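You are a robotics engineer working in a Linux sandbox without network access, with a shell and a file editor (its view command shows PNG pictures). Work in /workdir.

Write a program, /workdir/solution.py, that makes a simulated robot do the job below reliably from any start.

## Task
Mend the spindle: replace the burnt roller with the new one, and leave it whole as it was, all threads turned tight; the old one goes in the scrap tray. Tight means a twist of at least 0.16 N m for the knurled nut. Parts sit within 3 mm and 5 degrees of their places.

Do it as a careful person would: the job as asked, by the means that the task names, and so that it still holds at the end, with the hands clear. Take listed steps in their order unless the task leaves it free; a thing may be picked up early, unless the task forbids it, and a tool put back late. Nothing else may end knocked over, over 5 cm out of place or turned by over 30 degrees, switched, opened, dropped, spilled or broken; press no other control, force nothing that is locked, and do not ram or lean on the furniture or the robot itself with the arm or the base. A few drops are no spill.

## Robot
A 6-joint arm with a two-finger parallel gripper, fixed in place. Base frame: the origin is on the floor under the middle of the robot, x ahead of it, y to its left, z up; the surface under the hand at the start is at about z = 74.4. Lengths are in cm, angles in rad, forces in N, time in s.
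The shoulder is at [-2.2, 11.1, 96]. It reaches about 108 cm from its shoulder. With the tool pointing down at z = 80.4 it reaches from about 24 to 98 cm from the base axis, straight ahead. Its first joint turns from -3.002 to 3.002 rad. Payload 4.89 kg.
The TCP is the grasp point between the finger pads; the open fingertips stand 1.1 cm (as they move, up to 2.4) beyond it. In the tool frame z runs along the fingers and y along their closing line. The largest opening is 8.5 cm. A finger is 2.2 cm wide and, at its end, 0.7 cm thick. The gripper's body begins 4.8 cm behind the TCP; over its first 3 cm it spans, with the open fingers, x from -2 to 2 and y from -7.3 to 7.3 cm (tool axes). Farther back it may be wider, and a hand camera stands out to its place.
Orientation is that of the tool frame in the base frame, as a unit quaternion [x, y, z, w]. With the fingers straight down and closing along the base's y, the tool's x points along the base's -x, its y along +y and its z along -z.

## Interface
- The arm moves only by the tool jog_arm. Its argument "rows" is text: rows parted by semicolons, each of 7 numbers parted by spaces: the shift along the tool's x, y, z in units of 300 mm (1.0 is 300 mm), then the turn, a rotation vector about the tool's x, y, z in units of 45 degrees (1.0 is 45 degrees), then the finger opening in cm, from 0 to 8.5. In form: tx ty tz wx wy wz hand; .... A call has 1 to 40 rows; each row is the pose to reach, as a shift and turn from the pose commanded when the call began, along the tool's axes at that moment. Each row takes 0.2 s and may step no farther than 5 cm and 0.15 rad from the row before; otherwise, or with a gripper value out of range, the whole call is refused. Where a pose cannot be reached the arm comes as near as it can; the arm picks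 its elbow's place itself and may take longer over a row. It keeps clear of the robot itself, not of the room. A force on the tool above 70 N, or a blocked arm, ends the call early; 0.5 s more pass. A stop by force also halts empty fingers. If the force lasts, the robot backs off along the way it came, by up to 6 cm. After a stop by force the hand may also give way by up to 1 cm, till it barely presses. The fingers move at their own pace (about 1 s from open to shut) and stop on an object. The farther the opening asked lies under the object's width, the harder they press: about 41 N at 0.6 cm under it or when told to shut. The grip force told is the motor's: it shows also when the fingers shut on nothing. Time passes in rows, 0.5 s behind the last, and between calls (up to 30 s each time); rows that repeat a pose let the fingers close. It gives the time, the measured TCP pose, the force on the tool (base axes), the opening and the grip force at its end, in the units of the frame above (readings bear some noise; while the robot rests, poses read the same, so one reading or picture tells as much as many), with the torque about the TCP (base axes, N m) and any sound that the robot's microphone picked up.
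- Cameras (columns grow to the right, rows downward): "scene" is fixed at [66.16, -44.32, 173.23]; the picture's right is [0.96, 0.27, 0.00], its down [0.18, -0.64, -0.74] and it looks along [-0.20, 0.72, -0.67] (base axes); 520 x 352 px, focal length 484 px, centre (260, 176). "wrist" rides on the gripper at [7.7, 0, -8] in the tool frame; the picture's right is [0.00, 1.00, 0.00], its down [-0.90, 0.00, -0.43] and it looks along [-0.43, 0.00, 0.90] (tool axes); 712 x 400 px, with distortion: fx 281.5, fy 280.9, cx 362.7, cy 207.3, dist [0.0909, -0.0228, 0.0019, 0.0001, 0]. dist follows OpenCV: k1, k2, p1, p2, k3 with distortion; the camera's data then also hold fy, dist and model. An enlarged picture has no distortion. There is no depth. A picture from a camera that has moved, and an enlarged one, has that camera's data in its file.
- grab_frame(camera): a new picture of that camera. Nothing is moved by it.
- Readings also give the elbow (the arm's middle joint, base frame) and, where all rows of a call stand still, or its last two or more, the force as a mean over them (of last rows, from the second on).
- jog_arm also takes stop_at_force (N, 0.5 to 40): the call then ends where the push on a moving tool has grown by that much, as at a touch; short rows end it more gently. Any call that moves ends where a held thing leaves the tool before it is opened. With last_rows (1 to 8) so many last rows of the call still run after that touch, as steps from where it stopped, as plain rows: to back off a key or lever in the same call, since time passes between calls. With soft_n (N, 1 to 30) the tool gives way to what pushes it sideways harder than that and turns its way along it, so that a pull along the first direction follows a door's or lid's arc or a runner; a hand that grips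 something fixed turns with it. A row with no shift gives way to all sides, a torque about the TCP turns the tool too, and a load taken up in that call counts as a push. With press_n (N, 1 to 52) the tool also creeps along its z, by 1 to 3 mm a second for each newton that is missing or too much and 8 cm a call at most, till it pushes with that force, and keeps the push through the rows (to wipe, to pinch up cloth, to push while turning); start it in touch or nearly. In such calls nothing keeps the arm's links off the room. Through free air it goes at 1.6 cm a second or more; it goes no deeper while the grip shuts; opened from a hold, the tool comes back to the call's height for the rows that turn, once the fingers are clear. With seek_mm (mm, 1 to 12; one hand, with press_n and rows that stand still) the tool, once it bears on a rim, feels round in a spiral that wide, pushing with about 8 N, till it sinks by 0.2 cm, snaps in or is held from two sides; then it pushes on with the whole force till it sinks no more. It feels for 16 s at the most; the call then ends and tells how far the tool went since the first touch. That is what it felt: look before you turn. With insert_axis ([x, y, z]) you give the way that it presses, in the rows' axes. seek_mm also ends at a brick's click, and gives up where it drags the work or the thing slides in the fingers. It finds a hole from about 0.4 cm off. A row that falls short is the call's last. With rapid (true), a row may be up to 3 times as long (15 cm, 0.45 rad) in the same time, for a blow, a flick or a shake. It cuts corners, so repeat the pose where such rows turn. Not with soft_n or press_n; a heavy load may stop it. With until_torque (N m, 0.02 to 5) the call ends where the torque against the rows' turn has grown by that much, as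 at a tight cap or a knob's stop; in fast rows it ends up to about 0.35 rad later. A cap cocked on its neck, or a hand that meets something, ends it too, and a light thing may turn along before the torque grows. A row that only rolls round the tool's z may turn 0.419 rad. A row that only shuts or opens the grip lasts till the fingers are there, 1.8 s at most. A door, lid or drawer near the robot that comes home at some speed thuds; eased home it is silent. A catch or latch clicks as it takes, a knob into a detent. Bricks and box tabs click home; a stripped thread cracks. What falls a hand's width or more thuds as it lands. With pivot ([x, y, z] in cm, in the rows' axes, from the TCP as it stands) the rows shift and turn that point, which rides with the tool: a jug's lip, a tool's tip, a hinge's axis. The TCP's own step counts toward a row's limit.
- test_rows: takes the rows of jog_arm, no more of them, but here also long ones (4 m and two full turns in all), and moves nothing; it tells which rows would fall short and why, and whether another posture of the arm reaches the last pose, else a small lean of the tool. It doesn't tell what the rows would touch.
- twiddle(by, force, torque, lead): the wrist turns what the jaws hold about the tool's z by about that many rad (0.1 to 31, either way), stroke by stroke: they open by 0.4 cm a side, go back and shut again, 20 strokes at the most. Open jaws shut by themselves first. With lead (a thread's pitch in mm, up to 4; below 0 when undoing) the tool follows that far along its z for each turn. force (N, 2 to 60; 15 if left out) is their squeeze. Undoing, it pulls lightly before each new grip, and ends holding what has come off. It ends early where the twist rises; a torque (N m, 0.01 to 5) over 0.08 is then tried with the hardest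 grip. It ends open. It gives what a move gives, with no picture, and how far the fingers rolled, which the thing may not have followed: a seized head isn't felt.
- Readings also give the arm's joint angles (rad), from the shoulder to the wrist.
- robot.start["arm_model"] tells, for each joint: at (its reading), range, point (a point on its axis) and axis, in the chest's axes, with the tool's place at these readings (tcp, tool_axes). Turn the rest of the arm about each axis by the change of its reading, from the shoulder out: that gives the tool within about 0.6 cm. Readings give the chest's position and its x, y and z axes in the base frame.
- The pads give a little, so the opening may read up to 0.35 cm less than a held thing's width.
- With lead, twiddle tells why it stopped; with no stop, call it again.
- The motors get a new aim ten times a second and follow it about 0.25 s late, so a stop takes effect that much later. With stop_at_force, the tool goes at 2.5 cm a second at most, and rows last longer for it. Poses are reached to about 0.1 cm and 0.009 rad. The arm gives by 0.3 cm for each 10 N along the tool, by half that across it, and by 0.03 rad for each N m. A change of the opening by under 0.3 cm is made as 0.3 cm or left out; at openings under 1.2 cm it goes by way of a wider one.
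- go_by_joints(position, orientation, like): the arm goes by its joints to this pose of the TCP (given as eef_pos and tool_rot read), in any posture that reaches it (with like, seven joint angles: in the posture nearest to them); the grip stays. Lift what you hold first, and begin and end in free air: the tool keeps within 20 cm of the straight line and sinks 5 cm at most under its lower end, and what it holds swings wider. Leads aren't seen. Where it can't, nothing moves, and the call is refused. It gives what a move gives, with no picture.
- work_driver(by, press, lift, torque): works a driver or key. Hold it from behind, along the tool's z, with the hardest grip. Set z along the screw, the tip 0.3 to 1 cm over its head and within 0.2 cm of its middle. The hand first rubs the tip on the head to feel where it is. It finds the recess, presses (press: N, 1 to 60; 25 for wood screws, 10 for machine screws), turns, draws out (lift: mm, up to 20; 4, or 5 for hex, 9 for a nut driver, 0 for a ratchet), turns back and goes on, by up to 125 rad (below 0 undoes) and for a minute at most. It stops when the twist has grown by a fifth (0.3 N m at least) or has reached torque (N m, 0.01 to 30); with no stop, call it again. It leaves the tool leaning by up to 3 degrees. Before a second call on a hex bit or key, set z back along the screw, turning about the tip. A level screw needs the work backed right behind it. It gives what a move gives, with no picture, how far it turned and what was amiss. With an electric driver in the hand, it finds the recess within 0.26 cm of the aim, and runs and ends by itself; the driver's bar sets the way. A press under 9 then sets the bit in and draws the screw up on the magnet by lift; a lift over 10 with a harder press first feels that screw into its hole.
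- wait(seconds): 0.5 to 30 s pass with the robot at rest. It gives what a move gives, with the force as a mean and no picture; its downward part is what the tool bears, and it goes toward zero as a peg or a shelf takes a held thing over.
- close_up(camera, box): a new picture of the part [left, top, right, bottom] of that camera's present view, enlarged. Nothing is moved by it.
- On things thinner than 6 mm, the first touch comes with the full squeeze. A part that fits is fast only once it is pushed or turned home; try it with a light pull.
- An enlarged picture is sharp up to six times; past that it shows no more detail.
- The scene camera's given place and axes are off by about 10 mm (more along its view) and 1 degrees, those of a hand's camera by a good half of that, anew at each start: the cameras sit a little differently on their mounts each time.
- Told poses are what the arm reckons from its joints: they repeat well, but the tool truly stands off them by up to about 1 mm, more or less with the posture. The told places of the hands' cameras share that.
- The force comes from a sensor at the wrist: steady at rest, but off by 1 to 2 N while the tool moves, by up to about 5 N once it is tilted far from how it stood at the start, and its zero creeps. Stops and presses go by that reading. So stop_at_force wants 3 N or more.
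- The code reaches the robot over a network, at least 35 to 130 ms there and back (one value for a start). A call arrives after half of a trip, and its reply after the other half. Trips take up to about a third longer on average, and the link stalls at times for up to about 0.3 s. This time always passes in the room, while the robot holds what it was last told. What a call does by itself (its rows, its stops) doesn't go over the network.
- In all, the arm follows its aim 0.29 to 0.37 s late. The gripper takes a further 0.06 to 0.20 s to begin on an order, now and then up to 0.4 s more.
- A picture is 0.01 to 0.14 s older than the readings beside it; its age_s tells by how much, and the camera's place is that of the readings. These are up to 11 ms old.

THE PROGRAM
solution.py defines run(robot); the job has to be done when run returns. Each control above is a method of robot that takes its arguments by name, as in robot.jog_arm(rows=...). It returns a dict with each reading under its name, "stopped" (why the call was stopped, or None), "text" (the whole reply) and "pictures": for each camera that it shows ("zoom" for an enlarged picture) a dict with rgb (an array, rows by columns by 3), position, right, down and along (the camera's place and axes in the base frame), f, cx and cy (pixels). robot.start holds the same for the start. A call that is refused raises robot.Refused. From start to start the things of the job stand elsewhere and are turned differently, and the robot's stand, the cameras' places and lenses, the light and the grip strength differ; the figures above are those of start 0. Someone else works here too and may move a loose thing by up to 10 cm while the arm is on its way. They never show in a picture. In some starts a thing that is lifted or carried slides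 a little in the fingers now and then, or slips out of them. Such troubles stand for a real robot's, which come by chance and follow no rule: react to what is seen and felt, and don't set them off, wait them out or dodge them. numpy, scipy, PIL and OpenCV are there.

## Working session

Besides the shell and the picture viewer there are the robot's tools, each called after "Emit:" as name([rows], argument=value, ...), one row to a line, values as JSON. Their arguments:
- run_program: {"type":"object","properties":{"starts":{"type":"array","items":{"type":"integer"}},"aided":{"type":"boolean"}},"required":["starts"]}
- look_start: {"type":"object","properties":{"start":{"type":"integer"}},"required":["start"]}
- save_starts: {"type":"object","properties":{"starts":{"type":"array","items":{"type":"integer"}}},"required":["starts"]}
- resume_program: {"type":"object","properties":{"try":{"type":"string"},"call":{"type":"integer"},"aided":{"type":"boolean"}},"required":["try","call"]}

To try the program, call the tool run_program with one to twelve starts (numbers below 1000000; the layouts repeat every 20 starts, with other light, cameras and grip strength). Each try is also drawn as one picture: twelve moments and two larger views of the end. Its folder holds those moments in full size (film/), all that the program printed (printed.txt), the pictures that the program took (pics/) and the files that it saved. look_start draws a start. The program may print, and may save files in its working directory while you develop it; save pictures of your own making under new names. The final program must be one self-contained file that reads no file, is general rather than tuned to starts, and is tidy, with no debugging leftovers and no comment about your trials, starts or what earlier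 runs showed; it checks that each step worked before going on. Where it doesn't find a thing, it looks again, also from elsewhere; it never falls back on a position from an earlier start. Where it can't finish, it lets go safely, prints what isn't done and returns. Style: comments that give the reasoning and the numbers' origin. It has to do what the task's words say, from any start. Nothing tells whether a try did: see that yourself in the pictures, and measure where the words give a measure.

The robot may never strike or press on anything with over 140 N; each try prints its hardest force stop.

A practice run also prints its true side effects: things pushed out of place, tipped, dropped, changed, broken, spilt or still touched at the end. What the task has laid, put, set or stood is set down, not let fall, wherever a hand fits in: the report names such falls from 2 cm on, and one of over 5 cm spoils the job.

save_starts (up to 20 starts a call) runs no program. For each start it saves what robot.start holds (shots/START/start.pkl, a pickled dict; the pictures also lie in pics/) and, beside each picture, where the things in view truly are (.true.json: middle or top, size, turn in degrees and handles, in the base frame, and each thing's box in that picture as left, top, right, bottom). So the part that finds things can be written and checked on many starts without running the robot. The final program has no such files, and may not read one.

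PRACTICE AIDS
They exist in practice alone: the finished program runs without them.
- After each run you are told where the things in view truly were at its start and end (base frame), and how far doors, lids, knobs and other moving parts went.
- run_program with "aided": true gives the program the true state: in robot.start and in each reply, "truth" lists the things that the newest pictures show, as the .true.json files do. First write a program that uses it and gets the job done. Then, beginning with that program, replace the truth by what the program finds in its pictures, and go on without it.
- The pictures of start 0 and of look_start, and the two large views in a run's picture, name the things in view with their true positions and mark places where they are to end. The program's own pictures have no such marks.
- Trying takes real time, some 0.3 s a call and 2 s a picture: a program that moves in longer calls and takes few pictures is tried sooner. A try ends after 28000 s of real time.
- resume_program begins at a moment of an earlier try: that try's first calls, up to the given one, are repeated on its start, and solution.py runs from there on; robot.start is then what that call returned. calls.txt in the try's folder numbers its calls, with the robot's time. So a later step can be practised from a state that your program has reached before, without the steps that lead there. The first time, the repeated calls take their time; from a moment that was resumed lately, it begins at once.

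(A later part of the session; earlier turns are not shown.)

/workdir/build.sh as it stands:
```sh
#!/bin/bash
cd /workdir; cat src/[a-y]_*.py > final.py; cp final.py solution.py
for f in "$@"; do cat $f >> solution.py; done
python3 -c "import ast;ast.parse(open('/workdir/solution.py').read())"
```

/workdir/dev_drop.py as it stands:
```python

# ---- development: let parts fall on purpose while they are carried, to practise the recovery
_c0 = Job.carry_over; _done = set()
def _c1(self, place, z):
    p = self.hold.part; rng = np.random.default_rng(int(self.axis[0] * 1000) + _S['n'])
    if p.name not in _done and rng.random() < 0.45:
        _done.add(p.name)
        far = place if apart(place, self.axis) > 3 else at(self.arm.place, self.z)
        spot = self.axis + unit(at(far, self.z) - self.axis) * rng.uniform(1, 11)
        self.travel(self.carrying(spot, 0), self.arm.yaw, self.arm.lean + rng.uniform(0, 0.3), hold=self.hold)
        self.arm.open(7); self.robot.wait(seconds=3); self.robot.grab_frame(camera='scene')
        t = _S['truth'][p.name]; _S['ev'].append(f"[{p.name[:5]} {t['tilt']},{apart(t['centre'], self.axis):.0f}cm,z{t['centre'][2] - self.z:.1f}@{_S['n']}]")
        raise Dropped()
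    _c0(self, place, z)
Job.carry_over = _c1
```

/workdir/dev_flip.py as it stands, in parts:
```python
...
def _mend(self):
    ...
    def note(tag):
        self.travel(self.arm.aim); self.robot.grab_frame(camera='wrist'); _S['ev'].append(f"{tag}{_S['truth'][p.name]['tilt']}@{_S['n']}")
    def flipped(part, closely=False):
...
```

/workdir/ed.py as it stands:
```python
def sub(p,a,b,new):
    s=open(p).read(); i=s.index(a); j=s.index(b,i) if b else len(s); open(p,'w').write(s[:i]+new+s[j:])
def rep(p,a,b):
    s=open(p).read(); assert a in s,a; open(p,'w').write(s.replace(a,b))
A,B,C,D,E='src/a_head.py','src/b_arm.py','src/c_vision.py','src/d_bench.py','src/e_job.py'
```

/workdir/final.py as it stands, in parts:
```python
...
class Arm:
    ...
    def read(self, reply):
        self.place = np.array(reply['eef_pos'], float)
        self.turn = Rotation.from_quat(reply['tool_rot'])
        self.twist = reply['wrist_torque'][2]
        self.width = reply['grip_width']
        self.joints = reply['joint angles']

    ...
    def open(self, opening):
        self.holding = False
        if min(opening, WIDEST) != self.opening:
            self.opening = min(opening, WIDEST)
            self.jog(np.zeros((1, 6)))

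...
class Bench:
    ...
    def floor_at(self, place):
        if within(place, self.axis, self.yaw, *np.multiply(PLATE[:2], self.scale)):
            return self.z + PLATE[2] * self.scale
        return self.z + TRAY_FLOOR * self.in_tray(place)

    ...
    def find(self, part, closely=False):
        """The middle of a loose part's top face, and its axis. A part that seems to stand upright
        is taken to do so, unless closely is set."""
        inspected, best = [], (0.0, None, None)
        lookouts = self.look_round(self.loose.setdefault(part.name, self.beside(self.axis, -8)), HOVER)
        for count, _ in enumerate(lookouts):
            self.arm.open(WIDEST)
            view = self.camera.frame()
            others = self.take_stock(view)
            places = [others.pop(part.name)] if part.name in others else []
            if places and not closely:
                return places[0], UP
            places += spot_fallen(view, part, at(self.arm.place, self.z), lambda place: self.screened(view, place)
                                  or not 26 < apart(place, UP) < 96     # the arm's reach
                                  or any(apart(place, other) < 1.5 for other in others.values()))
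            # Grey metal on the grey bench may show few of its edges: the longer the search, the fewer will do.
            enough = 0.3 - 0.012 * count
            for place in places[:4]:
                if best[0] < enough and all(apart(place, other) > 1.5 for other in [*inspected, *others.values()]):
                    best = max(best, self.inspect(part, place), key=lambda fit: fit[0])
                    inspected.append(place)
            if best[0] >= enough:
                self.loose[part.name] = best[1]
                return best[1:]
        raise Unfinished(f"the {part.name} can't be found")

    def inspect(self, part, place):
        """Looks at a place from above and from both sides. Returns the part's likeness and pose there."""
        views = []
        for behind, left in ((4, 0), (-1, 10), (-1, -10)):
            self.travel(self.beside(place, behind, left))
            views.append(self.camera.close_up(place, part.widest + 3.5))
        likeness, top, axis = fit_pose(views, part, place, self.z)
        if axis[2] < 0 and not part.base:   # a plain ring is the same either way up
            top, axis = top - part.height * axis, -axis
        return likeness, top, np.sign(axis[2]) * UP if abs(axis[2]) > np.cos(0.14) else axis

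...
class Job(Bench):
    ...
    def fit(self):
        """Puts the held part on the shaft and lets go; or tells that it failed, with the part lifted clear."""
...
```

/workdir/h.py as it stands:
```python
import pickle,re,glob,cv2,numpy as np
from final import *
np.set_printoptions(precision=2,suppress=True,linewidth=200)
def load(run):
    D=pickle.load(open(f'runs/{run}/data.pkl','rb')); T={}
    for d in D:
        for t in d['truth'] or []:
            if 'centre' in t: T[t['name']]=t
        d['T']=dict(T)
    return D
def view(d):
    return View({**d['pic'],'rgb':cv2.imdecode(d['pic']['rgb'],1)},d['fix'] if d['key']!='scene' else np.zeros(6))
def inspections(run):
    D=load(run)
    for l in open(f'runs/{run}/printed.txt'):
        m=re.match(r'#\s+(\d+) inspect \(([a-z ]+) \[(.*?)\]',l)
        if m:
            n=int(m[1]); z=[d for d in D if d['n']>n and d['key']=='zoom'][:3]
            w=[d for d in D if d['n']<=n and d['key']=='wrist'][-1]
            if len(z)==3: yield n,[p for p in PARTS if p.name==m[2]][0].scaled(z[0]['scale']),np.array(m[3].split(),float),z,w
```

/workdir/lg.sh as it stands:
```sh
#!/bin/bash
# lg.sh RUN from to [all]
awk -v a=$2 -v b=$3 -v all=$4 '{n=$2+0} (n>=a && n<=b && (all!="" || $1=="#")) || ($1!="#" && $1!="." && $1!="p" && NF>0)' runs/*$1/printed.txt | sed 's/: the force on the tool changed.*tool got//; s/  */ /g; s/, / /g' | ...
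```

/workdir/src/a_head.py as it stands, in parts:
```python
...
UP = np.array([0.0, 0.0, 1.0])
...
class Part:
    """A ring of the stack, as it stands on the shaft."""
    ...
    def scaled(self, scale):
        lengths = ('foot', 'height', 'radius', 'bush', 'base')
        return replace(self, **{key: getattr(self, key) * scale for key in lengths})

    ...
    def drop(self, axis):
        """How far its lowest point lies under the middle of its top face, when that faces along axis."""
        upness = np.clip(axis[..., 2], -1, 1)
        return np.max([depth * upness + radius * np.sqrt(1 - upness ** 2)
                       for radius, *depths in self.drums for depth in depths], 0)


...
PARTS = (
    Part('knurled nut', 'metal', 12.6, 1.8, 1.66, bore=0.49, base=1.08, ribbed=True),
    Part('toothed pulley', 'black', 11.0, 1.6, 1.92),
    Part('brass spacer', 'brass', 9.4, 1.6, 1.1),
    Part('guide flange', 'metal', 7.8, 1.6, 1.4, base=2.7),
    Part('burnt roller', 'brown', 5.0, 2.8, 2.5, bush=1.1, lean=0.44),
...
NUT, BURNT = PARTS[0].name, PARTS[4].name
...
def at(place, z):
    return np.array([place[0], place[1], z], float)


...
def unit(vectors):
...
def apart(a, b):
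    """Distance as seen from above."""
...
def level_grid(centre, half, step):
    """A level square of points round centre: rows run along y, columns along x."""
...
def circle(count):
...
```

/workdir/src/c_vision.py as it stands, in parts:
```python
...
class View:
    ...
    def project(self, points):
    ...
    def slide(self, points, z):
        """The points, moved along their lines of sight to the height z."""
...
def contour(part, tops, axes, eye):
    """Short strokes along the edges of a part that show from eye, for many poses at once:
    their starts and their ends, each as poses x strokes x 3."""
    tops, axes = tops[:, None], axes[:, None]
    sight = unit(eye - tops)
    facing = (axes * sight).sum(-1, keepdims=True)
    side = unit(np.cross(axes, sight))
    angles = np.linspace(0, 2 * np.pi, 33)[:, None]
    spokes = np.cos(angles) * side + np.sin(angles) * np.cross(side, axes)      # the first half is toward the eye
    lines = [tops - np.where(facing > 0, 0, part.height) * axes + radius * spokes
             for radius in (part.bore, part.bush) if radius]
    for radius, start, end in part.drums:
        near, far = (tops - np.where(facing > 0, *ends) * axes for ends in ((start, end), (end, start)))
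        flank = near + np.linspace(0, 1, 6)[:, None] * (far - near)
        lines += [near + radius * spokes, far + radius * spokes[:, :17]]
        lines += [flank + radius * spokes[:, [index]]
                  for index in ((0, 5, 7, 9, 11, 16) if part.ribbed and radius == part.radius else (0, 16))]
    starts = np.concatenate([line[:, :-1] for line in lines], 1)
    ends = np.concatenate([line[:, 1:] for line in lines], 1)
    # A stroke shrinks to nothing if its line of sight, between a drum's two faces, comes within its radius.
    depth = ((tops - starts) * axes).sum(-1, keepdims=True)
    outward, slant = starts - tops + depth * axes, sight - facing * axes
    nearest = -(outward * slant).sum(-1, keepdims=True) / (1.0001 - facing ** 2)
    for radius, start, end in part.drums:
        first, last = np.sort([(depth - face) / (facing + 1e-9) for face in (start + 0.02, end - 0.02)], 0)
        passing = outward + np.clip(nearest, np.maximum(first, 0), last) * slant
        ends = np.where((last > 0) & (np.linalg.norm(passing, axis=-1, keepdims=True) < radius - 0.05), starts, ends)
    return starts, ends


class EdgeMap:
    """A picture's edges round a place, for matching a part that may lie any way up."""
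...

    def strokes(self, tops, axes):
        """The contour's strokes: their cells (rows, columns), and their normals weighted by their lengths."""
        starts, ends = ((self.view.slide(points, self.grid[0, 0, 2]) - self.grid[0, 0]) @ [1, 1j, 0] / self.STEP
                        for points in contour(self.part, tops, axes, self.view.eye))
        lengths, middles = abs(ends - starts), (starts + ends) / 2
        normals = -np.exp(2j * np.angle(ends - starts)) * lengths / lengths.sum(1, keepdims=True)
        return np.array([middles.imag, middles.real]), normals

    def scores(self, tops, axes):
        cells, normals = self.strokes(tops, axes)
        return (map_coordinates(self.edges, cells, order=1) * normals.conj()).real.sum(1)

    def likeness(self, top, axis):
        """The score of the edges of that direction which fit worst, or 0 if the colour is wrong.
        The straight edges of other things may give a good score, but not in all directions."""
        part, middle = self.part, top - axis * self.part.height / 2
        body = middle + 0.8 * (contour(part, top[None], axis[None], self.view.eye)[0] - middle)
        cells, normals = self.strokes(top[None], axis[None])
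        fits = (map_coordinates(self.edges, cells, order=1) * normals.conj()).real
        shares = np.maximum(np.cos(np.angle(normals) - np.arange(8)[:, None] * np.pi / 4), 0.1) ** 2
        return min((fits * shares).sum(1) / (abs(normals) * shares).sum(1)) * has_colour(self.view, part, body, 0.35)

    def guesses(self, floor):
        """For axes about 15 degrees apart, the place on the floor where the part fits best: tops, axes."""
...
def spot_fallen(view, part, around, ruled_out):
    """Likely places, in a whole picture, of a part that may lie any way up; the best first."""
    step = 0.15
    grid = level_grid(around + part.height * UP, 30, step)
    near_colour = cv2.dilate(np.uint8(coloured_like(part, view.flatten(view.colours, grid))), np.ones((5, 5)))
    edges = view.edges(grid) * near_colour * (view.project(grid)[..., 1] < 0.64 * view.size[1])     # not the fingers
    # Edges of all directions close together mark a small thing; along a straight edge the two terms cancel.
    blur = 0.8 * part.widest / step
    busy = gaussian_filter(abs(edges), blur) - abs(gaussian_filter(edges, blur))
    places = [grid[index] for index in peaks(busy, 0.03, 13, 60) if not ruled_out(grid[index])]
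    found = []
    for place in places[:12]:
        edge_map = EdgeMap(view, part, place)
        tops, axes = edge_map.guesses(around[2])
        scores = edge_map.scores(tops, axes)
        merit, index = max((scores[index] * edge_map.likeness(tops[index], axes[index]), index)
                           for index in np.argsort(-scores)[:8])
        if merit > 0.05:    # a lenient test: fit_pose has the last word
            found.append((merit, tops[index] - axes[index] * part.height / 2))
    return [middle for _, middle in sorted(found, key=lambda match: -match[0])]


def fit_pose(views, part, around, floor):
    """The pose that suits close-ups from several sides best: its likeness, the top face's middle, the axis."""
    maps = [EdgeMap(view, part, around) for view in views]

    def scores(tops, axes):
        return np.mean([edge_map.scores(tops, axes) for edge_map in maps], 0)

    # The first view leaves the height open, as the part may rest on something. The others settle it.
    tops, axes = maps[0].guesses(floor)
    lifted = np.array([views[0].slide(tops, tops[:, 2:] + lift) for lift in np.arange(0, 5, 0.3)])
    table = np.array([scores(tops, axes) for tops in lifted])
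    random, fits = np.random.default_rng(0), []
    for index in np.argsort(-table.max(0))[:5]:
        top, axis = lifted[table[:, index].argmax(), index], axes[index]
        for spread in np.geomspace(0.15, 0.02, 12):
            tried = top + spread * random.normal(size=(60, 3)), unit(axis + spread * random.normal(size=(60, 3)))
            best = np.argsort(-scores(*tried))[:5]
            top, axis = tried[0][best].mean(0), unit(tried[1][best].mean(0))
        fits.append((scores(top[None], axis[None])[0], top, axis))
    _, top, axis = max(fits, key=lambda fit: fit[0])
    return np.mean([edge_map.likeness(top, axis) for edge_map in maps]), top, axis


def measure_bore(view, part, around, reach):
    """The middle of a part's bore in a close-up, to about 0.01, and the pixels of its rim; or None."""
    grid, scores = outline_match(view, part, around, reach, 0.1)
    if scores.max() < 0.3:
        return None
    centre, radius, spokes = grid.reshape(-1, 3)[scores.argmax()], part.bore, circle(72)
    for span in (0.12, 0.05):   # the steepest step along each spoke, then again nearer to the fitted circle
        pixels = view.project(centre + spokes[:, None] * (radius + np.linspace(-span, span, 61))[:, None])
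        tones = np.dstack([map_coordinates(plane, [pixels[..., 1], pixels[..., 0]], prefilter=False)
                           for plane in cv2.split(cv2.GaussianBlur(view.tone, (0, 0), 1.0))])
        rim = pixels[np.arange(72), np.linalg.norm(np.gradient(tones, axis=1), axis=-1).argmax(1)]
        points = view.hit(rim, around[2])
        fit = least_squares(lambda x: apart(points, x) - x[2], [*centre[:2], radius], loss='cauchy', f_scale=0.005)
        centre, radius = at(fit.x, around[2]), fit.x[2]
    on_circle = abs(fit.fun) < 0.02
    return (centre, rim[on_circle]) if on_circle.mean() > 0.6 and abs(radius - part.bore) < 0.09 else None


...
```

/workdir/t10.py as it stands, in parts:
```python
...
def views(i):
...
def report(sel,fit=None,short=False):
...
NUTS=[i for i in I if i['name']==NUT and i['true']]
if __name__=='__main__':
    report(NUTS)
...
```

View /workdir/v/a.png

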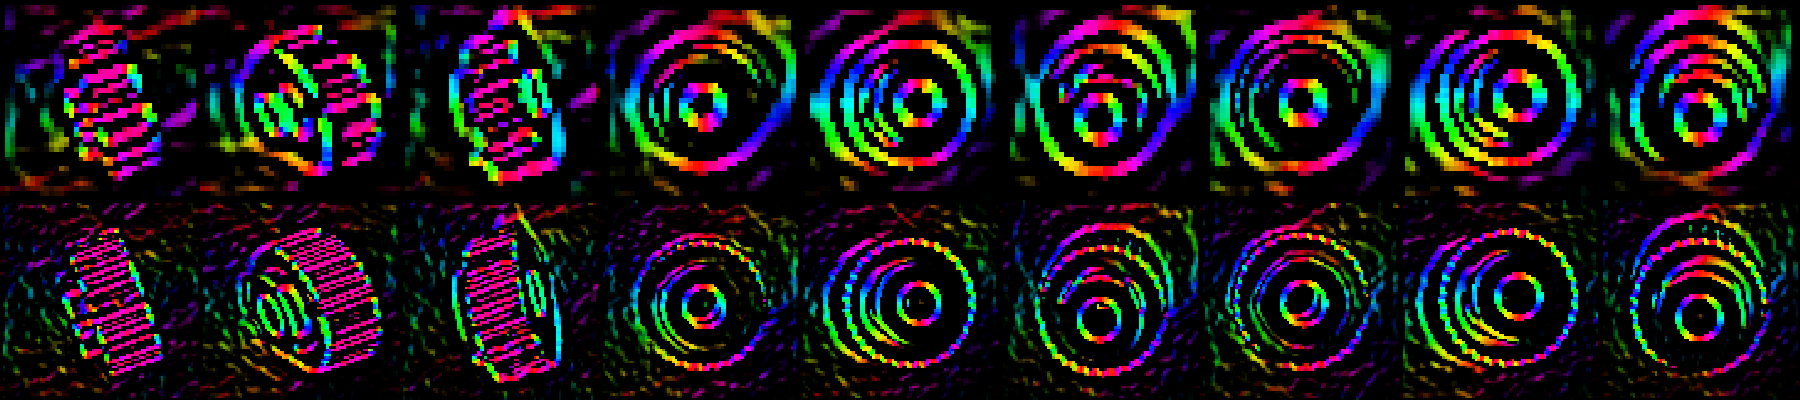

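```bash
cd /workdir && cat > t11.py <<'E'
from t10 import *
import inspect as ins
src=ins.getsource(final.contour)
a=src.index("        lines += [flank + radius * spokes[:, [index]]"); b=src.index("    starts = np.concatenate")
def setup(ribs,power,neg,bore=1):
    s=src[:a]+f'''        lines += [flank + radius * side, flank - radius * side]
        if part.ribbed and radius == part.radius:
            lines += [np.where(abs(axes[..., 2:]) < 0.7, flank[:, 1:-1], flank[:, :1]) + radius * spokes[:, [index]] for index in {ribs}]
'''+src[b:]
    exec(s,final.__dict__)
    def scores(self,tops,axes):
        starts, ends = ((self.view.slide(points, self.grid[0, 0, 2]) - self.grid[0, 0]) @ [1, 1j, 0] / self.STEP for points in final.contour(self.part, tops, axes, self.view.eye))
        L,m=abs(ends-starts),(starts+ends)/2
        L[:,:32]*=bore
        f=(map_coordinates(self.edges,np.array([m.imag,m.real]),order=1)*(-np.exp(-2j*np.angle(ends-starts)))).real
        return (np.maximum(f,neg)*L).sum(1)/L.sum(1)**power/150**(1-power)
    EdgeMap.scores=scores
if __name__=='__main__':
  for cfg in (((),1,-1),(range(3,14),1,-1),(range(3,14),.5,-1),(range(3,14),1,0),(range(3,14),.5,0),(range(3,14),.5,0,2),((),.5,0)):
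    setup(*cfg); print(cfg); report(NUTS)
E
python3 t11.py
```

```text
((), 1, -1)
0.31(90:0.0,0,-69) !0.13(90:0.3,78) 0.24(90:0.2,2,-19) !0.49(180:0.4,176) !0.54(180:0.3,173) !0.11(90:0.3,74) 0.26(90:0.2,1,-32) 0.61(0:0.1,6) !0.57(180:0.3,165) !0.56(180:0.4,173) !0.52(180:0.3,170) !0.10(90:0.5,71) !0.54(180:0.3,171) | 1.2s
(range(3, 14), 1, -1)
0.29(90:0.1,0,-70) 0.26(90:0.1,1,-18) 0.27(90:0.1,2,-19) !0.49(180:0.4,176) !0.54(180:0.3,173) !0.11(90:0.3,74) 0.26(90:0.1,1,-31) 0.61(0:0.1,6) !0.57(180:0.3,165) !0.56(180:0.4,173) !0.52(180:0.3,170) 0.24(90:0.2,0,-65) !0.54(180:0.3,171) | 1.5s
(range(3, 14), 0.5, -1)
0.31(90:0.0,0,-69) 0.26(90:0.1,1,-18) 0.27(90:0.1,2,-19) !0.48(180:0.4,176) !0.54(180:0.3,173) !0.22(90:0.5,1,126) 0.26(90:0.1,1,-31) 0.60(0:0.1,6) !0.56(180:0.3,166) !0.55(180:0.3,171) 0.43(180:0.1,2) 0.24(90:0.2,0,-65) 0.43(180:0.0,1) | 1.5s
(range(3, 14), 1, 0)
0.29(90:0.1,0,-70) 0.25(90:0.2,4,-19) 0.25(90:0.2,3,-19) !0.50(180:0.4,174) !0.54(180:0.3,173) !0.11(90:0.4,74) 0.26(90:0.1,1,-31) 0.61(0:0.1,6) !0.57(180:0.3,165) !0.56(180:0.4,173) !0.52(180:0.3,170) 0.24(90:0.2,0,-65) !0.54(180:0.3,171) | 1.5s
(range(3, 14), 0.5, 0)
0.30(90:0.0,0,-70) 0.26(90:0.1,0,-18) 0.25(90:0.2,2,-20) !0.48(180:0.4,175) !0.54(180:0.3,173) !0.21(90:0.5,1,126) 0.26(90:0.2,1,-31) 0.60(0:0.1,6) !0.56(180:0.3,166) 0.44(180:0.0,6) 0.42(180:0.1,1) 0.24(90:0.2,0,-65) 0.43(180:0.0,1) | 1.4s
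(range(3, 14), 0.5, 0, 2)
0.29(90:0.0,0,-70) 0.26(90:0.1,1,-18) 0.27(90:0.2,2,-19) 0.33(180:0.1,2) !0.51(180:0.2,168) !0.22(90:0.5,1,126) 0.26(90:0.1,1,-32) !0.51(0:0.2,13) !0.49(180:0.2,162) !0.40(180:0.1,8) 0.42(180:0.0,1) 0.24(90:0.2,0,-65) 0.44(180:0.0,1) | 1.5s
((), 0.5, 0)
0.32(90:0.1,0,-69) !0.11(90:0.3,80) 0.24(90:0.2,2,-19) !0.48(180:0.4,175) !0.54(180:0.3,173) !0.12(90:0.2,76) 0.26(90:0.1,2,-32) 0.60(0:0.1,6) !0.56(180:0.3,166) 0.44(180:0.0,6) 0.42(180:0.1,1) 0.22(90:0.2,0,-65) 0.43(180:0.0,1) | 1.2s
```

```bash
cd /workdir && cat > t12.py <<'E'
from t11 import *
import t11
t11.src=t11.src.replace("lines += [near + radius * spokes, far + radius * spokes[:, :17]]","lines += [near + radius * spokes[:, :17], far + radius * spokes[:, :17], np.where((radius < part.widest) & (abs(facing) > 0.7), near, near + radius * spokes[:, 16:])]")
t11.a=t11.src.index("        lines += [flank + radius * spokes[:, [index]]"); t11.b=t11.src.index("    starts = np.concatenate")
setup(range(3,14),1,-1)
def drums(share): Part.drums=property(lambda s:[(s.radius,0,share*s.height),(s.base,share*s.height,s.height)])
def stand(i,part,sign):
    if 'm' not in i: i['m']=[EdgeMap(v,part,i['place']) for v in views(i)]
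    for m in i['m']: m.part=part
    c=at(i['t']['centre'],i['z'][0]['z']+(sign>0)*part.height)
    tops=(level_grid(c,.24,.04)[None]+np.array([-.1,0,.1])[:,None,None,None]*UP).reshape(-1,3); axes=np.tile(sign*UP,(len(tops),1))
    return np.mean([m.scores(tops,axes) for m in i['m']],0).max()
if __name__=='__main__':
  S=[i for i in NUTS if i['t']['tilt']!=90][1:5]
  for share,r,base in ((.75,1.66,1.08),(.7,1.66,1.08),(.67,1.66,1.08),(.72,1.66,1.08),(.72,1.7,1.08),(.72,1.62,1.08),(.72,1.66,1.14),(.72,1.66,1.02)):
    drums(share)
    print(share,r,base,[np.array([stand(i,replace(PARTS[0],radius=r,base=base).scaled(i['z'][0]['scale']),s) for s in (1,-1)]) for i in S])
  print([i['t']['tilt'] for i in S])
E
python3 t12.py
```

```text
0.75 1.66 1.08 [array([0.56, 0.53]), array([0.65, 0.41]), array([0.54, 0.57]), array([0.53, 0.56])]
0.7 1.66 1.08 [array([0.55, 0.52]), array([0.65, 0.38]), array([0.54, 0.57]), array([0.52, 0.55])]
0.67 1.66 1.08 [array([0.55, 0.52]), array([0.65, 0.36]), array([0.54, 0.56]), array([0.51, 0.55])]
0.72 1.66 1.08 [array([0.55, 0.53]), array([0.65, 0.39]), array([0.54, 0.57]), array([0.52, 0.56])]
0.72 1.7 1.08 [array([0.56, 0.55]), array([0.67, 0.4 ]), array([0.56, 0.57]), array([0.54, 0.56])]
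0.72 1.62 1.08 [array([0.52, 0.49]), array([0.63, 0.36]), array([0.56, 0.54]), array([0.52, 0.52])]
0.72 1.66 1.14 [array([0.55, 0.52]), array([0.65, 0.38]), array([0.54, 0.56]), array([0.52, 0.55])]
0.72 1.66 1.02 [array([0.55, 0.53]), array([0.65, 0.4 ]), array([0.54, 0.58]), array([0.52, 0.57])]
[180, 0, 180, 180]
```

```bash
cd /workdir && cat > t13.py <<'E'
from t12 import *
a=[]
def overlay(i,part,top,axis,which=(1,2)):
  for k in which:
    v=views(i)[k]
    im=v.picture['rgb'][...,::-1].copy(); e=EdgeMap(v,part,i['place']); cells,nm=e.strokes(top[None],axis[None])
    f=((map_coordinates(e.edges,cells,order=1)*nm.conj()).real/(abs(nm)+1e-9))[0]
    st,en=final.contour(part,top[None],axis[None],v.eye); c=v.project(top-axis*.8).astype(int)
    r=int(2.1*v.focal[0]/np.linalg.norm(v.eye-top)); im=cv2.resize(cv2.getRectSubPix(im,(2*r,2*r),(c[0]-.5,c[1]-.5)),(450,450),interpolation=2)
    for p,q,k in zip(v.project((st+en)[0]/2),f,abs(nm[0])):
        if k>0: cv2.circle(im,tuple(int(round(x)) for x in (p-c+r+.5)*225/r),2,(0,255,0) if q>.5 else (0,200,255) if q>0 else (0,0,255),-1)
    a.append(im)
for i,sign in ((NUTS[7],1),(NUTS[9],-1)):
    part=i['part']; m=[EdgeMap(v,part,i['place']) for v in views(i)]
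    c=at(i['t']['centre'],i['z'][0]['z']+(sign>0)*part.height)
    tops=(level_grid(c,.24,.04)[None]+np.array([-.2,-.1,0,.1,.2])[:,None,None,None]*UP).reshape(-1,3); axes=np.tile(sign*UP,(len(tops),1))
    top=tops[np.mean([x.scores(tops,axes) for x in m],0).argmax()]; print(top-c)
    overlay(i,part,top,sign*UP)
cv2.imwrite('v/a.png',np.hstack(a))
E
python3 t13.py
```

```text
[-0.04 -0.12  0.1 ]
[ 0.08 -0.08 -0.1 ]
```

View /workdir/v/a.png

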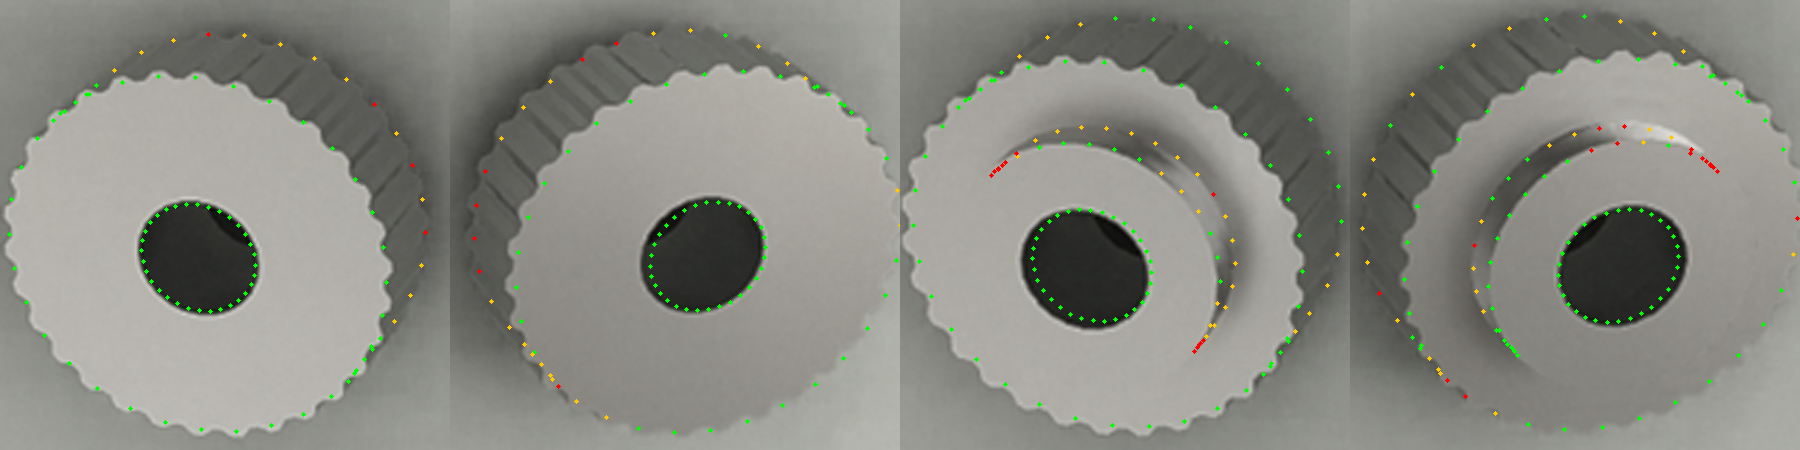

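```bash
cd /workdir && python3 - <<'E'
from ed import *
rep(A,"1.66, bore=0.49, base=1.08","1.68, bore=0.49, base=1.05")
sub(C,"        lines += [near + radius * spokes, far","    starts = np.concatenate",'''        merged = (radius < part.widest) & (abs(facing) > 0.7)   # a hub's far rim doesn't show against a face of its own shade
        lines += [near + radius * spokes[:, :17], np.where(merged, near, near + radius * spokes[:, 16:]),
                  far + radius * spokes[:, :17], flank + radius * side, flank - radius * side]
        if part.ribbed and radius == part.radius:               # the ribs show where they catch the light from above
            ribs = np.where(abs(axes[..., 2:]) < 0.7, flank[:, 1:-1], near)
            lines += [ribs + radius * spokes[:, [index]] for index in range(3, 14)]
''')
sub(C,"    def strokes(self","    def likeness(",'''    def strokes(self, tops, axes):
        """The contour's strokes: their cells (rows, columns), and their normals times their lengths."""
        starts, ends = ((self.view.slide(points, self.grid[0, 0, 2]) - self.grid[0, 0]) @ [1, 1j, 0]
                        for points in contour(self.part, tops, axes, self.view.eye))
        middles = (starts + ends) / 2 / self.STEP
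        return np.array([middles.imag, middles.real]), -np.exp(2j * np.angle(ends - starts)) * abs(ends - starts)

    def scores(self, tops, axes):
        """The length of contour that has an edge along it, less a fifth of all: chance gives as much."""
        cells, normals = self.strokes(tops, axes)
        return ((map_coordinates(self.edges, cells, order=1) * normals.conj()).real - 0.2 * abs(normals)).sum(1)

''')
rep(C,"The score of the edges of that direction which fit worst, or 0 if the colour is wrong.","The share of the contour that shows, in the direction where that is least; 0 if the colour is wrong.")
sub(C,"        merit, index = max((scores[index]","    return [middle for _, middle",'''        likeness, index = max((edge_map.likeness(tops[index], axes[index]), index) for index in np.argsort(-scores)[:8])
        if likeness > 0.1:      # a lenient test: fit_pose has the last word
            found.append((likeness * scores[index], tops[index] - axes[index] * part.height / 2))
''')
sub(C,"    # The first view leaves the height open","\n\ndef measure_bore",'''    def refine(top, axis):
        freedom = np.array([1, 1, abs(axis[2]) > 0.01]) * (abs(axis[2]) < 0.999)    # what stands or lies stays so
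        for spread in np.geomspace(0.15, 0.02, 10):
            noise = spread * random.normal(size=(2, 50, 3))
            tops, axes = top + noise[0], unit(axis + freedom * noise[1])
            best = np.argsort(-scores(tops, axes))[:5]
            top, axis = tops[best].mean(0), unit(axes[best].mean(0))
        return scores(top[None], axis[None])[0], top, axis

    # The first view leaves the height open, as the part may rest on something. The others settle it.
    tops, axes = maps[0].guesses(floor)
    lifted = np.array([views[0].slide(tops, tops[:, 2:] + lift) for lift in np.arange(0, 5, 0.4)])
    table = np.array([scores(tops, axes) for tops in lifted])
    fits = [refine(lifted[table[:, index].argmax(), index], axes[index]) for index in np.argsort(-table.max(0))[:5]]
    if part.base:   # the other way up, with its wider drum in the same place
        fits += [refine(top - sum(max(part.drums)[1:]) * axis, -axis) for _, top, axis in fits]
    _, top, axis = max(fits, key=lambda fit: fit[0])
    return np.mean([edge_map.likeness(top, axis) for edge_map in maps]), top, axis
''')
rep(C,'''    maps = [EdgeMap(view, part, around) for view in views]

    def scores(tops, axes):
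        return np.mean([edge_map.scores(tops, axes) for edge_map in maps], 0)
''','''    maps = [EdgeMap(view, part, around) for view in views]
    random = np.random.default_rng(0)

    def scores(tops, axes):     # a part seldom comes to rest aslant
        aslant = (abs(axes[:, 2]) > 0.01) & (abs(axes[:, 2]) < 0.999)
        return np.mean([edge_map.scores(tops, axes) for edge_map in maps], 0) * np.where(aslant, 0.8, 1)
''')
s=open(C).read().replace("for spread in np.geomspace","for reach in np.geomspace").replace("noise = spread *","noise = reach *"); open(C,'w').write(s)
E
./build.sh dev.py; cat > t14.py <<'E'
from t10 import *
print('nuts');report(NUTS)
print('others');report([i for i in I if i['true'] and i['name']!=NUT])
for name in [p.name for p in PARTS]:
    s=[i for i in I if not i['true'] and i['name']==name]
    if s: print('false',name);report(s)
E
python3 t14.py
```

```text
nuts
0.31(90:0.0,0,-70) 0.25(90:0.1,0,-18) 0.26(90:0.1,0,-19) 0.39(180:0.1,0) 0.43(180:0.1,1) 0.23(90:0.1,0,-52) 0.27(90:0.1,0,-31) 0.58(0:0.2,2) 0.46(180:0.1,0) 0.46(180:0.1,0) 0.46(180:0.0,0) 0.24(90:0.2,0,-64) 0.45(180:0.1,0) | 1.6s
others
0.94(0:0.1,0) 0.72(0:0.1,0) 0.82(0:0.0,1) 0.79(0:0.0,0) 0.82(90:0.0,0) 0.84(90:0.1,0) 0.94(0:0.1,0) 0.47(90:0.1,0) 0.50(90:0.1,0) 0.51(90:0.2,0) 0.48(90:0.2,0) 0.47(90:0.1,0) 0.49(90:0.1,0) 0.48(90:0.2,0) 0.78(0:0.1,0) 0.88(90:0.1,0) 0.92(0:0.1,0) 0.72(0:0.1,0) 0.66(90:0.1,0) 0.86(180:0.1,1) 0.69(90:0.1,0) 0.80(0:0.1,0) 0.76(0:0.1,0) 0.75(0:0.1,0) 0.62(90:0.1,0) 0.85(0:0.1,1) 0.85(0:0.1,1) 0.60(90:0.1,0) 0.73(180:0.1,1) | 0.6s
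false knurled nut
0.07 0.16 0.04 0.00 -0.05 0.04 0.00 0.00 0.06 0.04 0.00 -0.05 -0.06 0.03 0.00 0.00 0.05 0.17 0.00 0.24 0.03 -0.03 0.19 0.00 0.19 0.13 0.01 0.04 0.00 0.04 0.19 0.03 0.13 0.19 0.04 0.00 0.06 | 1.6s
false toothed pulley
0.04 | 0.4s
false brass spacer
0.13 0.19 0.26 0.00 0.14 0.20 0.17 0.17 0.00 0.22 0.16 0.19 | 0.4s
false guide flange
-0.13 -0.17 0.00 0.00 0.97 0.97 -0.11 | 1.3s
false new roller
0.96 | 0.5s
```

```bash
cd /workdir && cat > t15.py <<'E'
from t10 import *
for i in I:
    if i['name']!=NUT: continue
    part=i['part']; s,top,axis=fit_pose(views(i),part,i['place'],i['z'][0]['z'])
    if s>0.1:
        m=[EdgeMap(v,part,i['place']) for v in views(i)]
        ev=np.mean([x.scores(top[None],axis[None]) for x in m]); L=np.mean([abs(x.strokes(top[None],axis[None])[1]).sum() for x in m])
        print(i['true'],i['n'],'%.2f ev %.1f mean %.2f tilt %d low %.1f d %.1f'%(s,ev,ev/L+.2,np.degrees(np.arccos(axis[2])),top[2]-part.drop(axis)-i['z'][0]['z'],apart(top,i['z'][0]['axis'])))
    i.pop('v')
E
python3 t15.py
```

```text
False 281 0.16 ev 1.5 mean 0.28 tilt 25 low -1.2 d 7.7
False 176 0.17 ev 10.8 mean 0.54 tilt 136 low 2.9 d 52.5
True 661 0.31 ev 5.5 mean 0.40 tilt 90 low -0.1 d 20.6
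False 675 0.24 ev 1.9 mean 0.30 tilt 8 low -1.1 d 7.2
False 705 0.19 ev 1.7 mean 0.29 tilt 21 low -0.9 d 7.2
True 157 0.25 ev 4.1 mean 0.34 tilt 90 low -0.0 d 18.7
False 165 0.19 ev 2.3 mean 0.33 tilt 23 low -1.3 d 7.1
False 173 0.13 ev 1.2 mean 0.27 tilt 23 low -1.1 d 7.1
True 219 0.26 ev 4.3 mean 0.35 tilt 90 low 0.0 d 18.7
False 231 0.19 ev 2.0 mean 0.31 tilt 25 low -1.1 d 7.1
True 274 0.39 ev 8.9 mean 0.56 tilt 179 low -0.1 d 16.4
True 303 0.43 ev 9.0 mean 0.57 tilt 178 low -0.1 d 20.1
True 358 0.23 ev 3.6 mean 0.32 tilt 89 low 0.1 d 21.4
False 366 0.13 ev 1.2 mean 0.26 tilt 25 low -1.0 d 7.2
False 372 0.19 ev 1.8 mean 0.30 tilt 22 low -1.1 d 7.1
True 151 0.27 ev 4.8 mean 0.36 tilt 90 low 0.0 d 23.1
True 211 0.58 ev 9.5 mean 0.69 tilt 2 low 0.0 d 17.8
True 239 0.46 ev 10.0 mean 0.59 tilt 179 low -0.1 d 24.1
True 268 0.46 ev 9.8 mean 0.58 tilt 179 low -0.1 d 17.8
True 297 0.46 ev 10.5 mean 0.61 tilt 179 low -0.0 d 19.9
True 354 0.24 ev 5.1 mean 0.37 tilt 90 low 0.0 d 21.0
True 396 0.45 ev 10.2 mean 0.59 tilt 179 low -0.1 d 17.6
```

```bash
cd /workdir && python3 - <<'E'
from ed import *
rep(D,"enough = 0.3 - 0.012 * count","enough = 0.22 - 0.01 * count")
rep(D,"        if axis[2] < 0 and not part.base:",'''        if not -0.4 < top[2] - part.drop(axis) - self.z < self.floor_at(top) - self.z + 0.5:
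            likeness /= 3       # sunk in the bench, or with nothing known to bear it
        if axis[2] < 0 and not part.base:''')
E
sed -i "s/self.travel(self.arm.aim); self.robot.grab_frame(camera='wrist');/self.travel(self.arm.aim); self.robot.grab_frame(camera='wrist'); self.robot.grab_frame(camera='scene');/" dev_flip.py
./build.sh dev.py dev_flip.py; python3 t9.py 014_start125 016_start130 017_start131 017_start132 | grep visible | sed 's/visible//; s/ [0-9.]*s$//' | awk '{printf "%s | ", $0} END {print ""}'
```

```text
227 new roller 0  [0.1] | 246 new roller 0  [0.1] | 254 knurled nut 0  [0.2, 9.4, 18.1, 21.2, 22.8] | 385 toothed pulley 0  [0.2] | 414 toothed pulley 0  [0.1, 22.2, 22.2, 26.1, 29.7, 24.5, 19.5] | 422 brass spacer 0  [0.2, 12.8, 20.9, 17.4, 13.3] | 443 brass spacer 0  [0.1, 21.3, 21.4, 31.3, 28.7, 36.6, 36.6] | 451 guide flange 0  [0.1, 20.9, 28.0] | 480 guide flange 0  [20.2, 0.0, 38.4, 31.9] | 488 new roller 0  [0.0] | 509 new roller 90  [0.1, 0.1] | 517 new roller 90  [0.1, 0.1] | 547 new roller 0  [0.1] | 555 toothed pulley 0  [0.1] | 576 toothed pulley 90  [28.2, 16.3, 20.2, 2.2, 24.1] | 584 toothed pulley 90  [0.1, 8.5, 24.5, 14.8, 15.6] | 603 toothed pulley 90  [8.4, 0.4, 15.5, 15.1] | 622 toothed pulley 90  [0.4, 9.0, 16.0, 14.9] | 641 toothed pulley 90  [0.4, 8.6, 16.0, 15.1] | 660 toothed pulley 90  [8.5, 8.5, 0.0, 16.1, 14.9] | 679 toothed pulley 90  [8.5, 0.5, 14.8, 15.5] | 698 brass spacer 0  [0.2, 28.6, 28.7, 29.9, 19.3, 22.5, 21.9] | 861 guide flange 0  [0.1, 26.6] | 906 guide flange 0  [0.0, 39.8] | 49 new roller 0  [0.1] | 250 new roller 0  [0.1] | 265 new roller 0  [0.1] | 299 guide flange 0  [0.1, 8.1, 25.1] | 322 guide flange 0  [11.6, 7.9, 24.2] | 361 guide flange 0  [1.4, 45.8, 44.1] | 394 guide flange 0  [0.3] | 432 brass spacer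 0  [0.1, 28.7, 28.8, 30.0, 29.9, 35.0] | 457 brass spacer 90  [0.4, 8.8, 20.6, 10.2] | 487 brass spacer 0  [0.0, 28.8, 28.3, 33.4, 30.1, 29.4] | 521 brass spacer 0  [0.1, 26.1, 29.3] | 559 toothed pulley 0  [0.1, 9.9] | 583 toothed pulley 90  [20.1, 0.1, 0.0] | 613 toothed pulley 180  [0.1, 10.0] | 650 knurled nut 0  [0.1, 17.1] | 670 knurled nut 0  [1.9] | 747 burnt roller 0  [0.2] | 48 new roller 0  [0.2] | 133 knurled nut 0  [0.4] | Traceback (most recent call last):
  File "/workdir/t9.py", line 9, in <module>
    name=[f for n,f in finds if n<d['n']][-1]; part=[p for p in PARTS if p.name==name][0].scaled(d['scale'])
                                                    ~~~~~~~~~~~~~~~~~~~~~~~~~~~~~~~~~~^^^
IndexError: list index out of range
```

Emit:
run_program(starts=[133,134], aided=true)

```text
start 133: the program ran to its end; ended at 651 s after 450 calls; force stops 0; side effects: none; picture: runs/018_start133/film.png
truly, at the start (base frame, cm): new roller middle [21.0, 49.5, 75.6], turned -108.0 degrees; guide flange middle [34.7, 55.2, 82.8], turned -33.0 degrees; brass spacer middle [34.7, 55.2, 84.4], turned -33.0 degrees; toothed pulley middle [34.7, 55.2, 86.0], turned -33.0 degrees; knurled nut middle [34.7, 55.2, 87.7], turned 57.0 degrees; burnt roller middle [34.7, 55.2, 80.6], turned -33.0 degrees; scrap tray top [39.8, 40.0, 74.6], turned -68.0 degrees; scrap tray middle [39.8, 40.0, 75.6], turned -68.0 degrees
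truly, at the end (base frame, cm): new roller middle [21.0, 49.5, 75.6], turned -108.0 degrees; guide flange middle [34.7, 55.2, 82.8], turned -33.0 degrees; brass spacer middle [34.7, 55.2, 84.4], turned -33.0 degrees; toothed pulley middle [34.7, 55.2, 86.0], turned -33.0 degrees; knurled nut middle [24.9, 41.1, 75.2], turned 125.0 degrees; burnt roller middle [34.7, 55.2, 80.6], turned -33.0 degrees; scrap tray top [39.8, 40.0, 74.6], turned -68.0 degrees; scrap tray middle [39.8, 40.0, 75.6], turned -68.0 degrees
                                                                                                                                                                                                                                                                                                                                                                                                                                                                                                                                                                                                                                                                                                                                                                                                                                                                                                                                                                                                                                                                                                                                                                                                                                                                                                                                                                                                                                                                                                                                                                                                                                                                                                                                                                                                                                                                                                                                                    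                                                                                                                                                                                                                                                                                                                                                                                                                                                                            
SUMMARY calls 450 t 651.0 todo 5 twist 0 scatter 0.021 laid90@161 flipped180@192 now90@222 now0@254 now0@286 laid90@312 flipped153@343 now90@383 now0@417 now0@449

start 134: the program ran to its end; ended at 649 s after 440 calls; force stops 0; side effects: none; picture: runs/018_start134/film.png
truly, at the start (base frame, cm): new roller middle [42.1, 52.9, 75.4], turned 56.0 degrees; guide flange middle [55.4, 36.8, 82.1], turned -46.0 degrees; brass spacer middle [55.4, 36.8, 83.6], turned -46.0 degrees; toothed pulley middle [55.4, 36.8, 85.0], turned -46.0 degrees; knurled nut middle [55.4, 36.8, 86.7], turned -46.0 degrees; burnt roller middle [55.4, 36.8, 80.0], turned -46.0 degrees; scrap tray top [62.0, 20.2, 74.5], turned -22.0 degrees
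truly, at the end (base frame, cm): new roller middle [42.1, 52.9, 75.4], turned 56.0 degrees; guide flange middle [55.4, 36.8, 82.1], turned -46.0 degrees; brass spacer middle [55.4, 36.8, 83.6], turned -46.0 degrees; toothed pulley middle [55.4, 36.8, 85.0], turned -46.0 degrees; knurled nut middle [43.2, 23.9, 74.9], turned -65.0 degrees; burnt roller middle [55.4, 36.8, 80.0], turned -46.0 degrees; scrap tray top [62.0, 20.2, 74.5], turned -22.0 degrees; scrap tray middle [62.0, 20.2, 75.7], turned -22.0 degrees; leaflet middle [64.4, 54.6, 87.4], turned -45.0 degrees
                                                                                                                                                                                                                                                                                                                                                                                                                                                                                                                                                                                                                                                                                                                                                                                                                                                                                                                                                                                                                                                                                                                                                                                                                                                                                                                                                                                                                                                                                                                                                                                                                                                                                                                                                                                                                                                                                             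                                                                                                                                                                                                                                                                                                                                                                                                                                                                                                          
SUMMARY calls 440 t 648.9 todo 5 twist 0 scatter 0.018 laid90@165 flipped180@198 now90@228 now0@258 now0@290 no-grip:knurl@300 laid0@315 flipped90@346 search39:knurl@348 now0@407 now0@439
```

```bash
cd /workdir && ./lg.sh 018_start134 346 392 | grep -e 'inspect ->' -e 'take_stock ->' -e 'find ->' | cut -c1-170; python3 - <<'E'
from h import *
D=load('018_start134')
for d in D:
    if 348<d['n']<390 and d['key']=='wrist':
        v=view(d); v.grey=view(D[0]).grey; part=PARTS[0].scaled(d['scale']); c=np.array(d['T'][NUT]['centre'])
        print(d['n'],d['place'],c,v.project(c),[round(float(apart(p,c)),1) for p in spot_fallen(v,part,at(d['place'],d['z']),lambda p:False)])
        e=EdgeMap(v,part,at(c,d['z']+part.height)); tops,axes=e.guesses(d['z']); s=e.scores(tops,axes)
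        print('   ',[('%.1f %.2f'%(s[i],e.likeness(tops[i],axes[i]))) for i in np.argsort(-s)[:8]])
E
```

```text
# 351 take_stock -> {}
# 357 inspect -> (0.19 [43.09 25.06 75.76] [-0.21 0.98 0. ]) TRUE [43.1 24.2 75.6] [73.7 77.5] 90
# 359 take_stock -> {new roller[42.16 52.9 76.73]}
# 365 inspect -> (0.06 [60.47 31.67 74.86] [-0.45 0.04 0.89]) TRUE [43.1 24.2 75.6] [73.7 77.5] 90
# 371 inspect -> (0.05 [50.42 41.7 76.15] [ 0.34 -0.6 0.72]) TRUE [43.1 24.2 75.6] [73.7 77.5] 90
# 377 inspect -> (-0.05 [53.37 32.5 75.65] [-0.68 -0.66 -0.32]) TRUE [43.1 24.2 75.6] [73.7 77.5] 90
# 379 take_stock -> {new roller[42.13 52.94 76.73]}
# 385 inspect -> (-0.08 [52.79 33.17 75.4 ] [-0.69 -0.68 -0.25]) TRUE [43.1 24.2 75.6] [73.7 77.5] 90
# 387 take_stock -> {new roller[42.08 53.03 76.73]}
# 387 find -> ([43.09 25.06 75.76] [-0.21 0.98 0. ]) TRUE [43.1 24.2 75.6] [73.7 77.5] 90
351 [43.09 24.21 94.14] [43.1 24.2 75.6] [361.58 166.41] [0.5]
    ['5.1 0.21', '4.5 0.14', '3.8 0.21', '3.3 0.22', '3.3 0.16', '3.0 0.18', '3.0 0.16', '2.9 0.20']
359 [ 45.28  27.22 100.13] [43.1 24.2 75.6] [355.38 117.79] [0.7, 17.8, 18.2, 14.6]
    ['2.7 0.23', '2.6 0.14', '2.2 0.13', '2.2 0.16', '2.2 0.15', '2.1 0.20', '1.9 0.14', '1.9 0.17']
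379 [ 58.33  39.5  100.11] [43.1 24.2 75.6] [ 351.2  -126.77] [34.5, 36.8, 33.8, 36.0, 33.9, 19.8, 19.3, 18.8, 32.9, 31.0]
    ['-3.5 0.00', '-3.6 0.00', '-3.6 0.00', '-3.6 0.00', '-3.6 0.00', '-3.6 0.00', '-3.6 0.00', '-3.6 0.00']
387 [ 38.24  50.75 100.13] [43.1 24.2 75.6] [100.55 -20.73] [24.1, 25.3, 31.1, 21.4, 15.9, 31.9, 20.9, 35.9, 38.4]
    ['-0.8 -0.03', '-1.0 0.01', '-1.1 0.01', '-1.2 0.01', '-1.2 0.00', '-1.3 0.01', '-1.3 0.00', '-1.3 0.01']
```

```bash
cd /workdir && python3 - <<'E'
from ed import *
rep(D,"enough = 0.22 - 0.01 * count","enough = 0.18 - 0.006 * count")
E
./build.sh dev.py dev_drop.py
```

```text
(no output)
```

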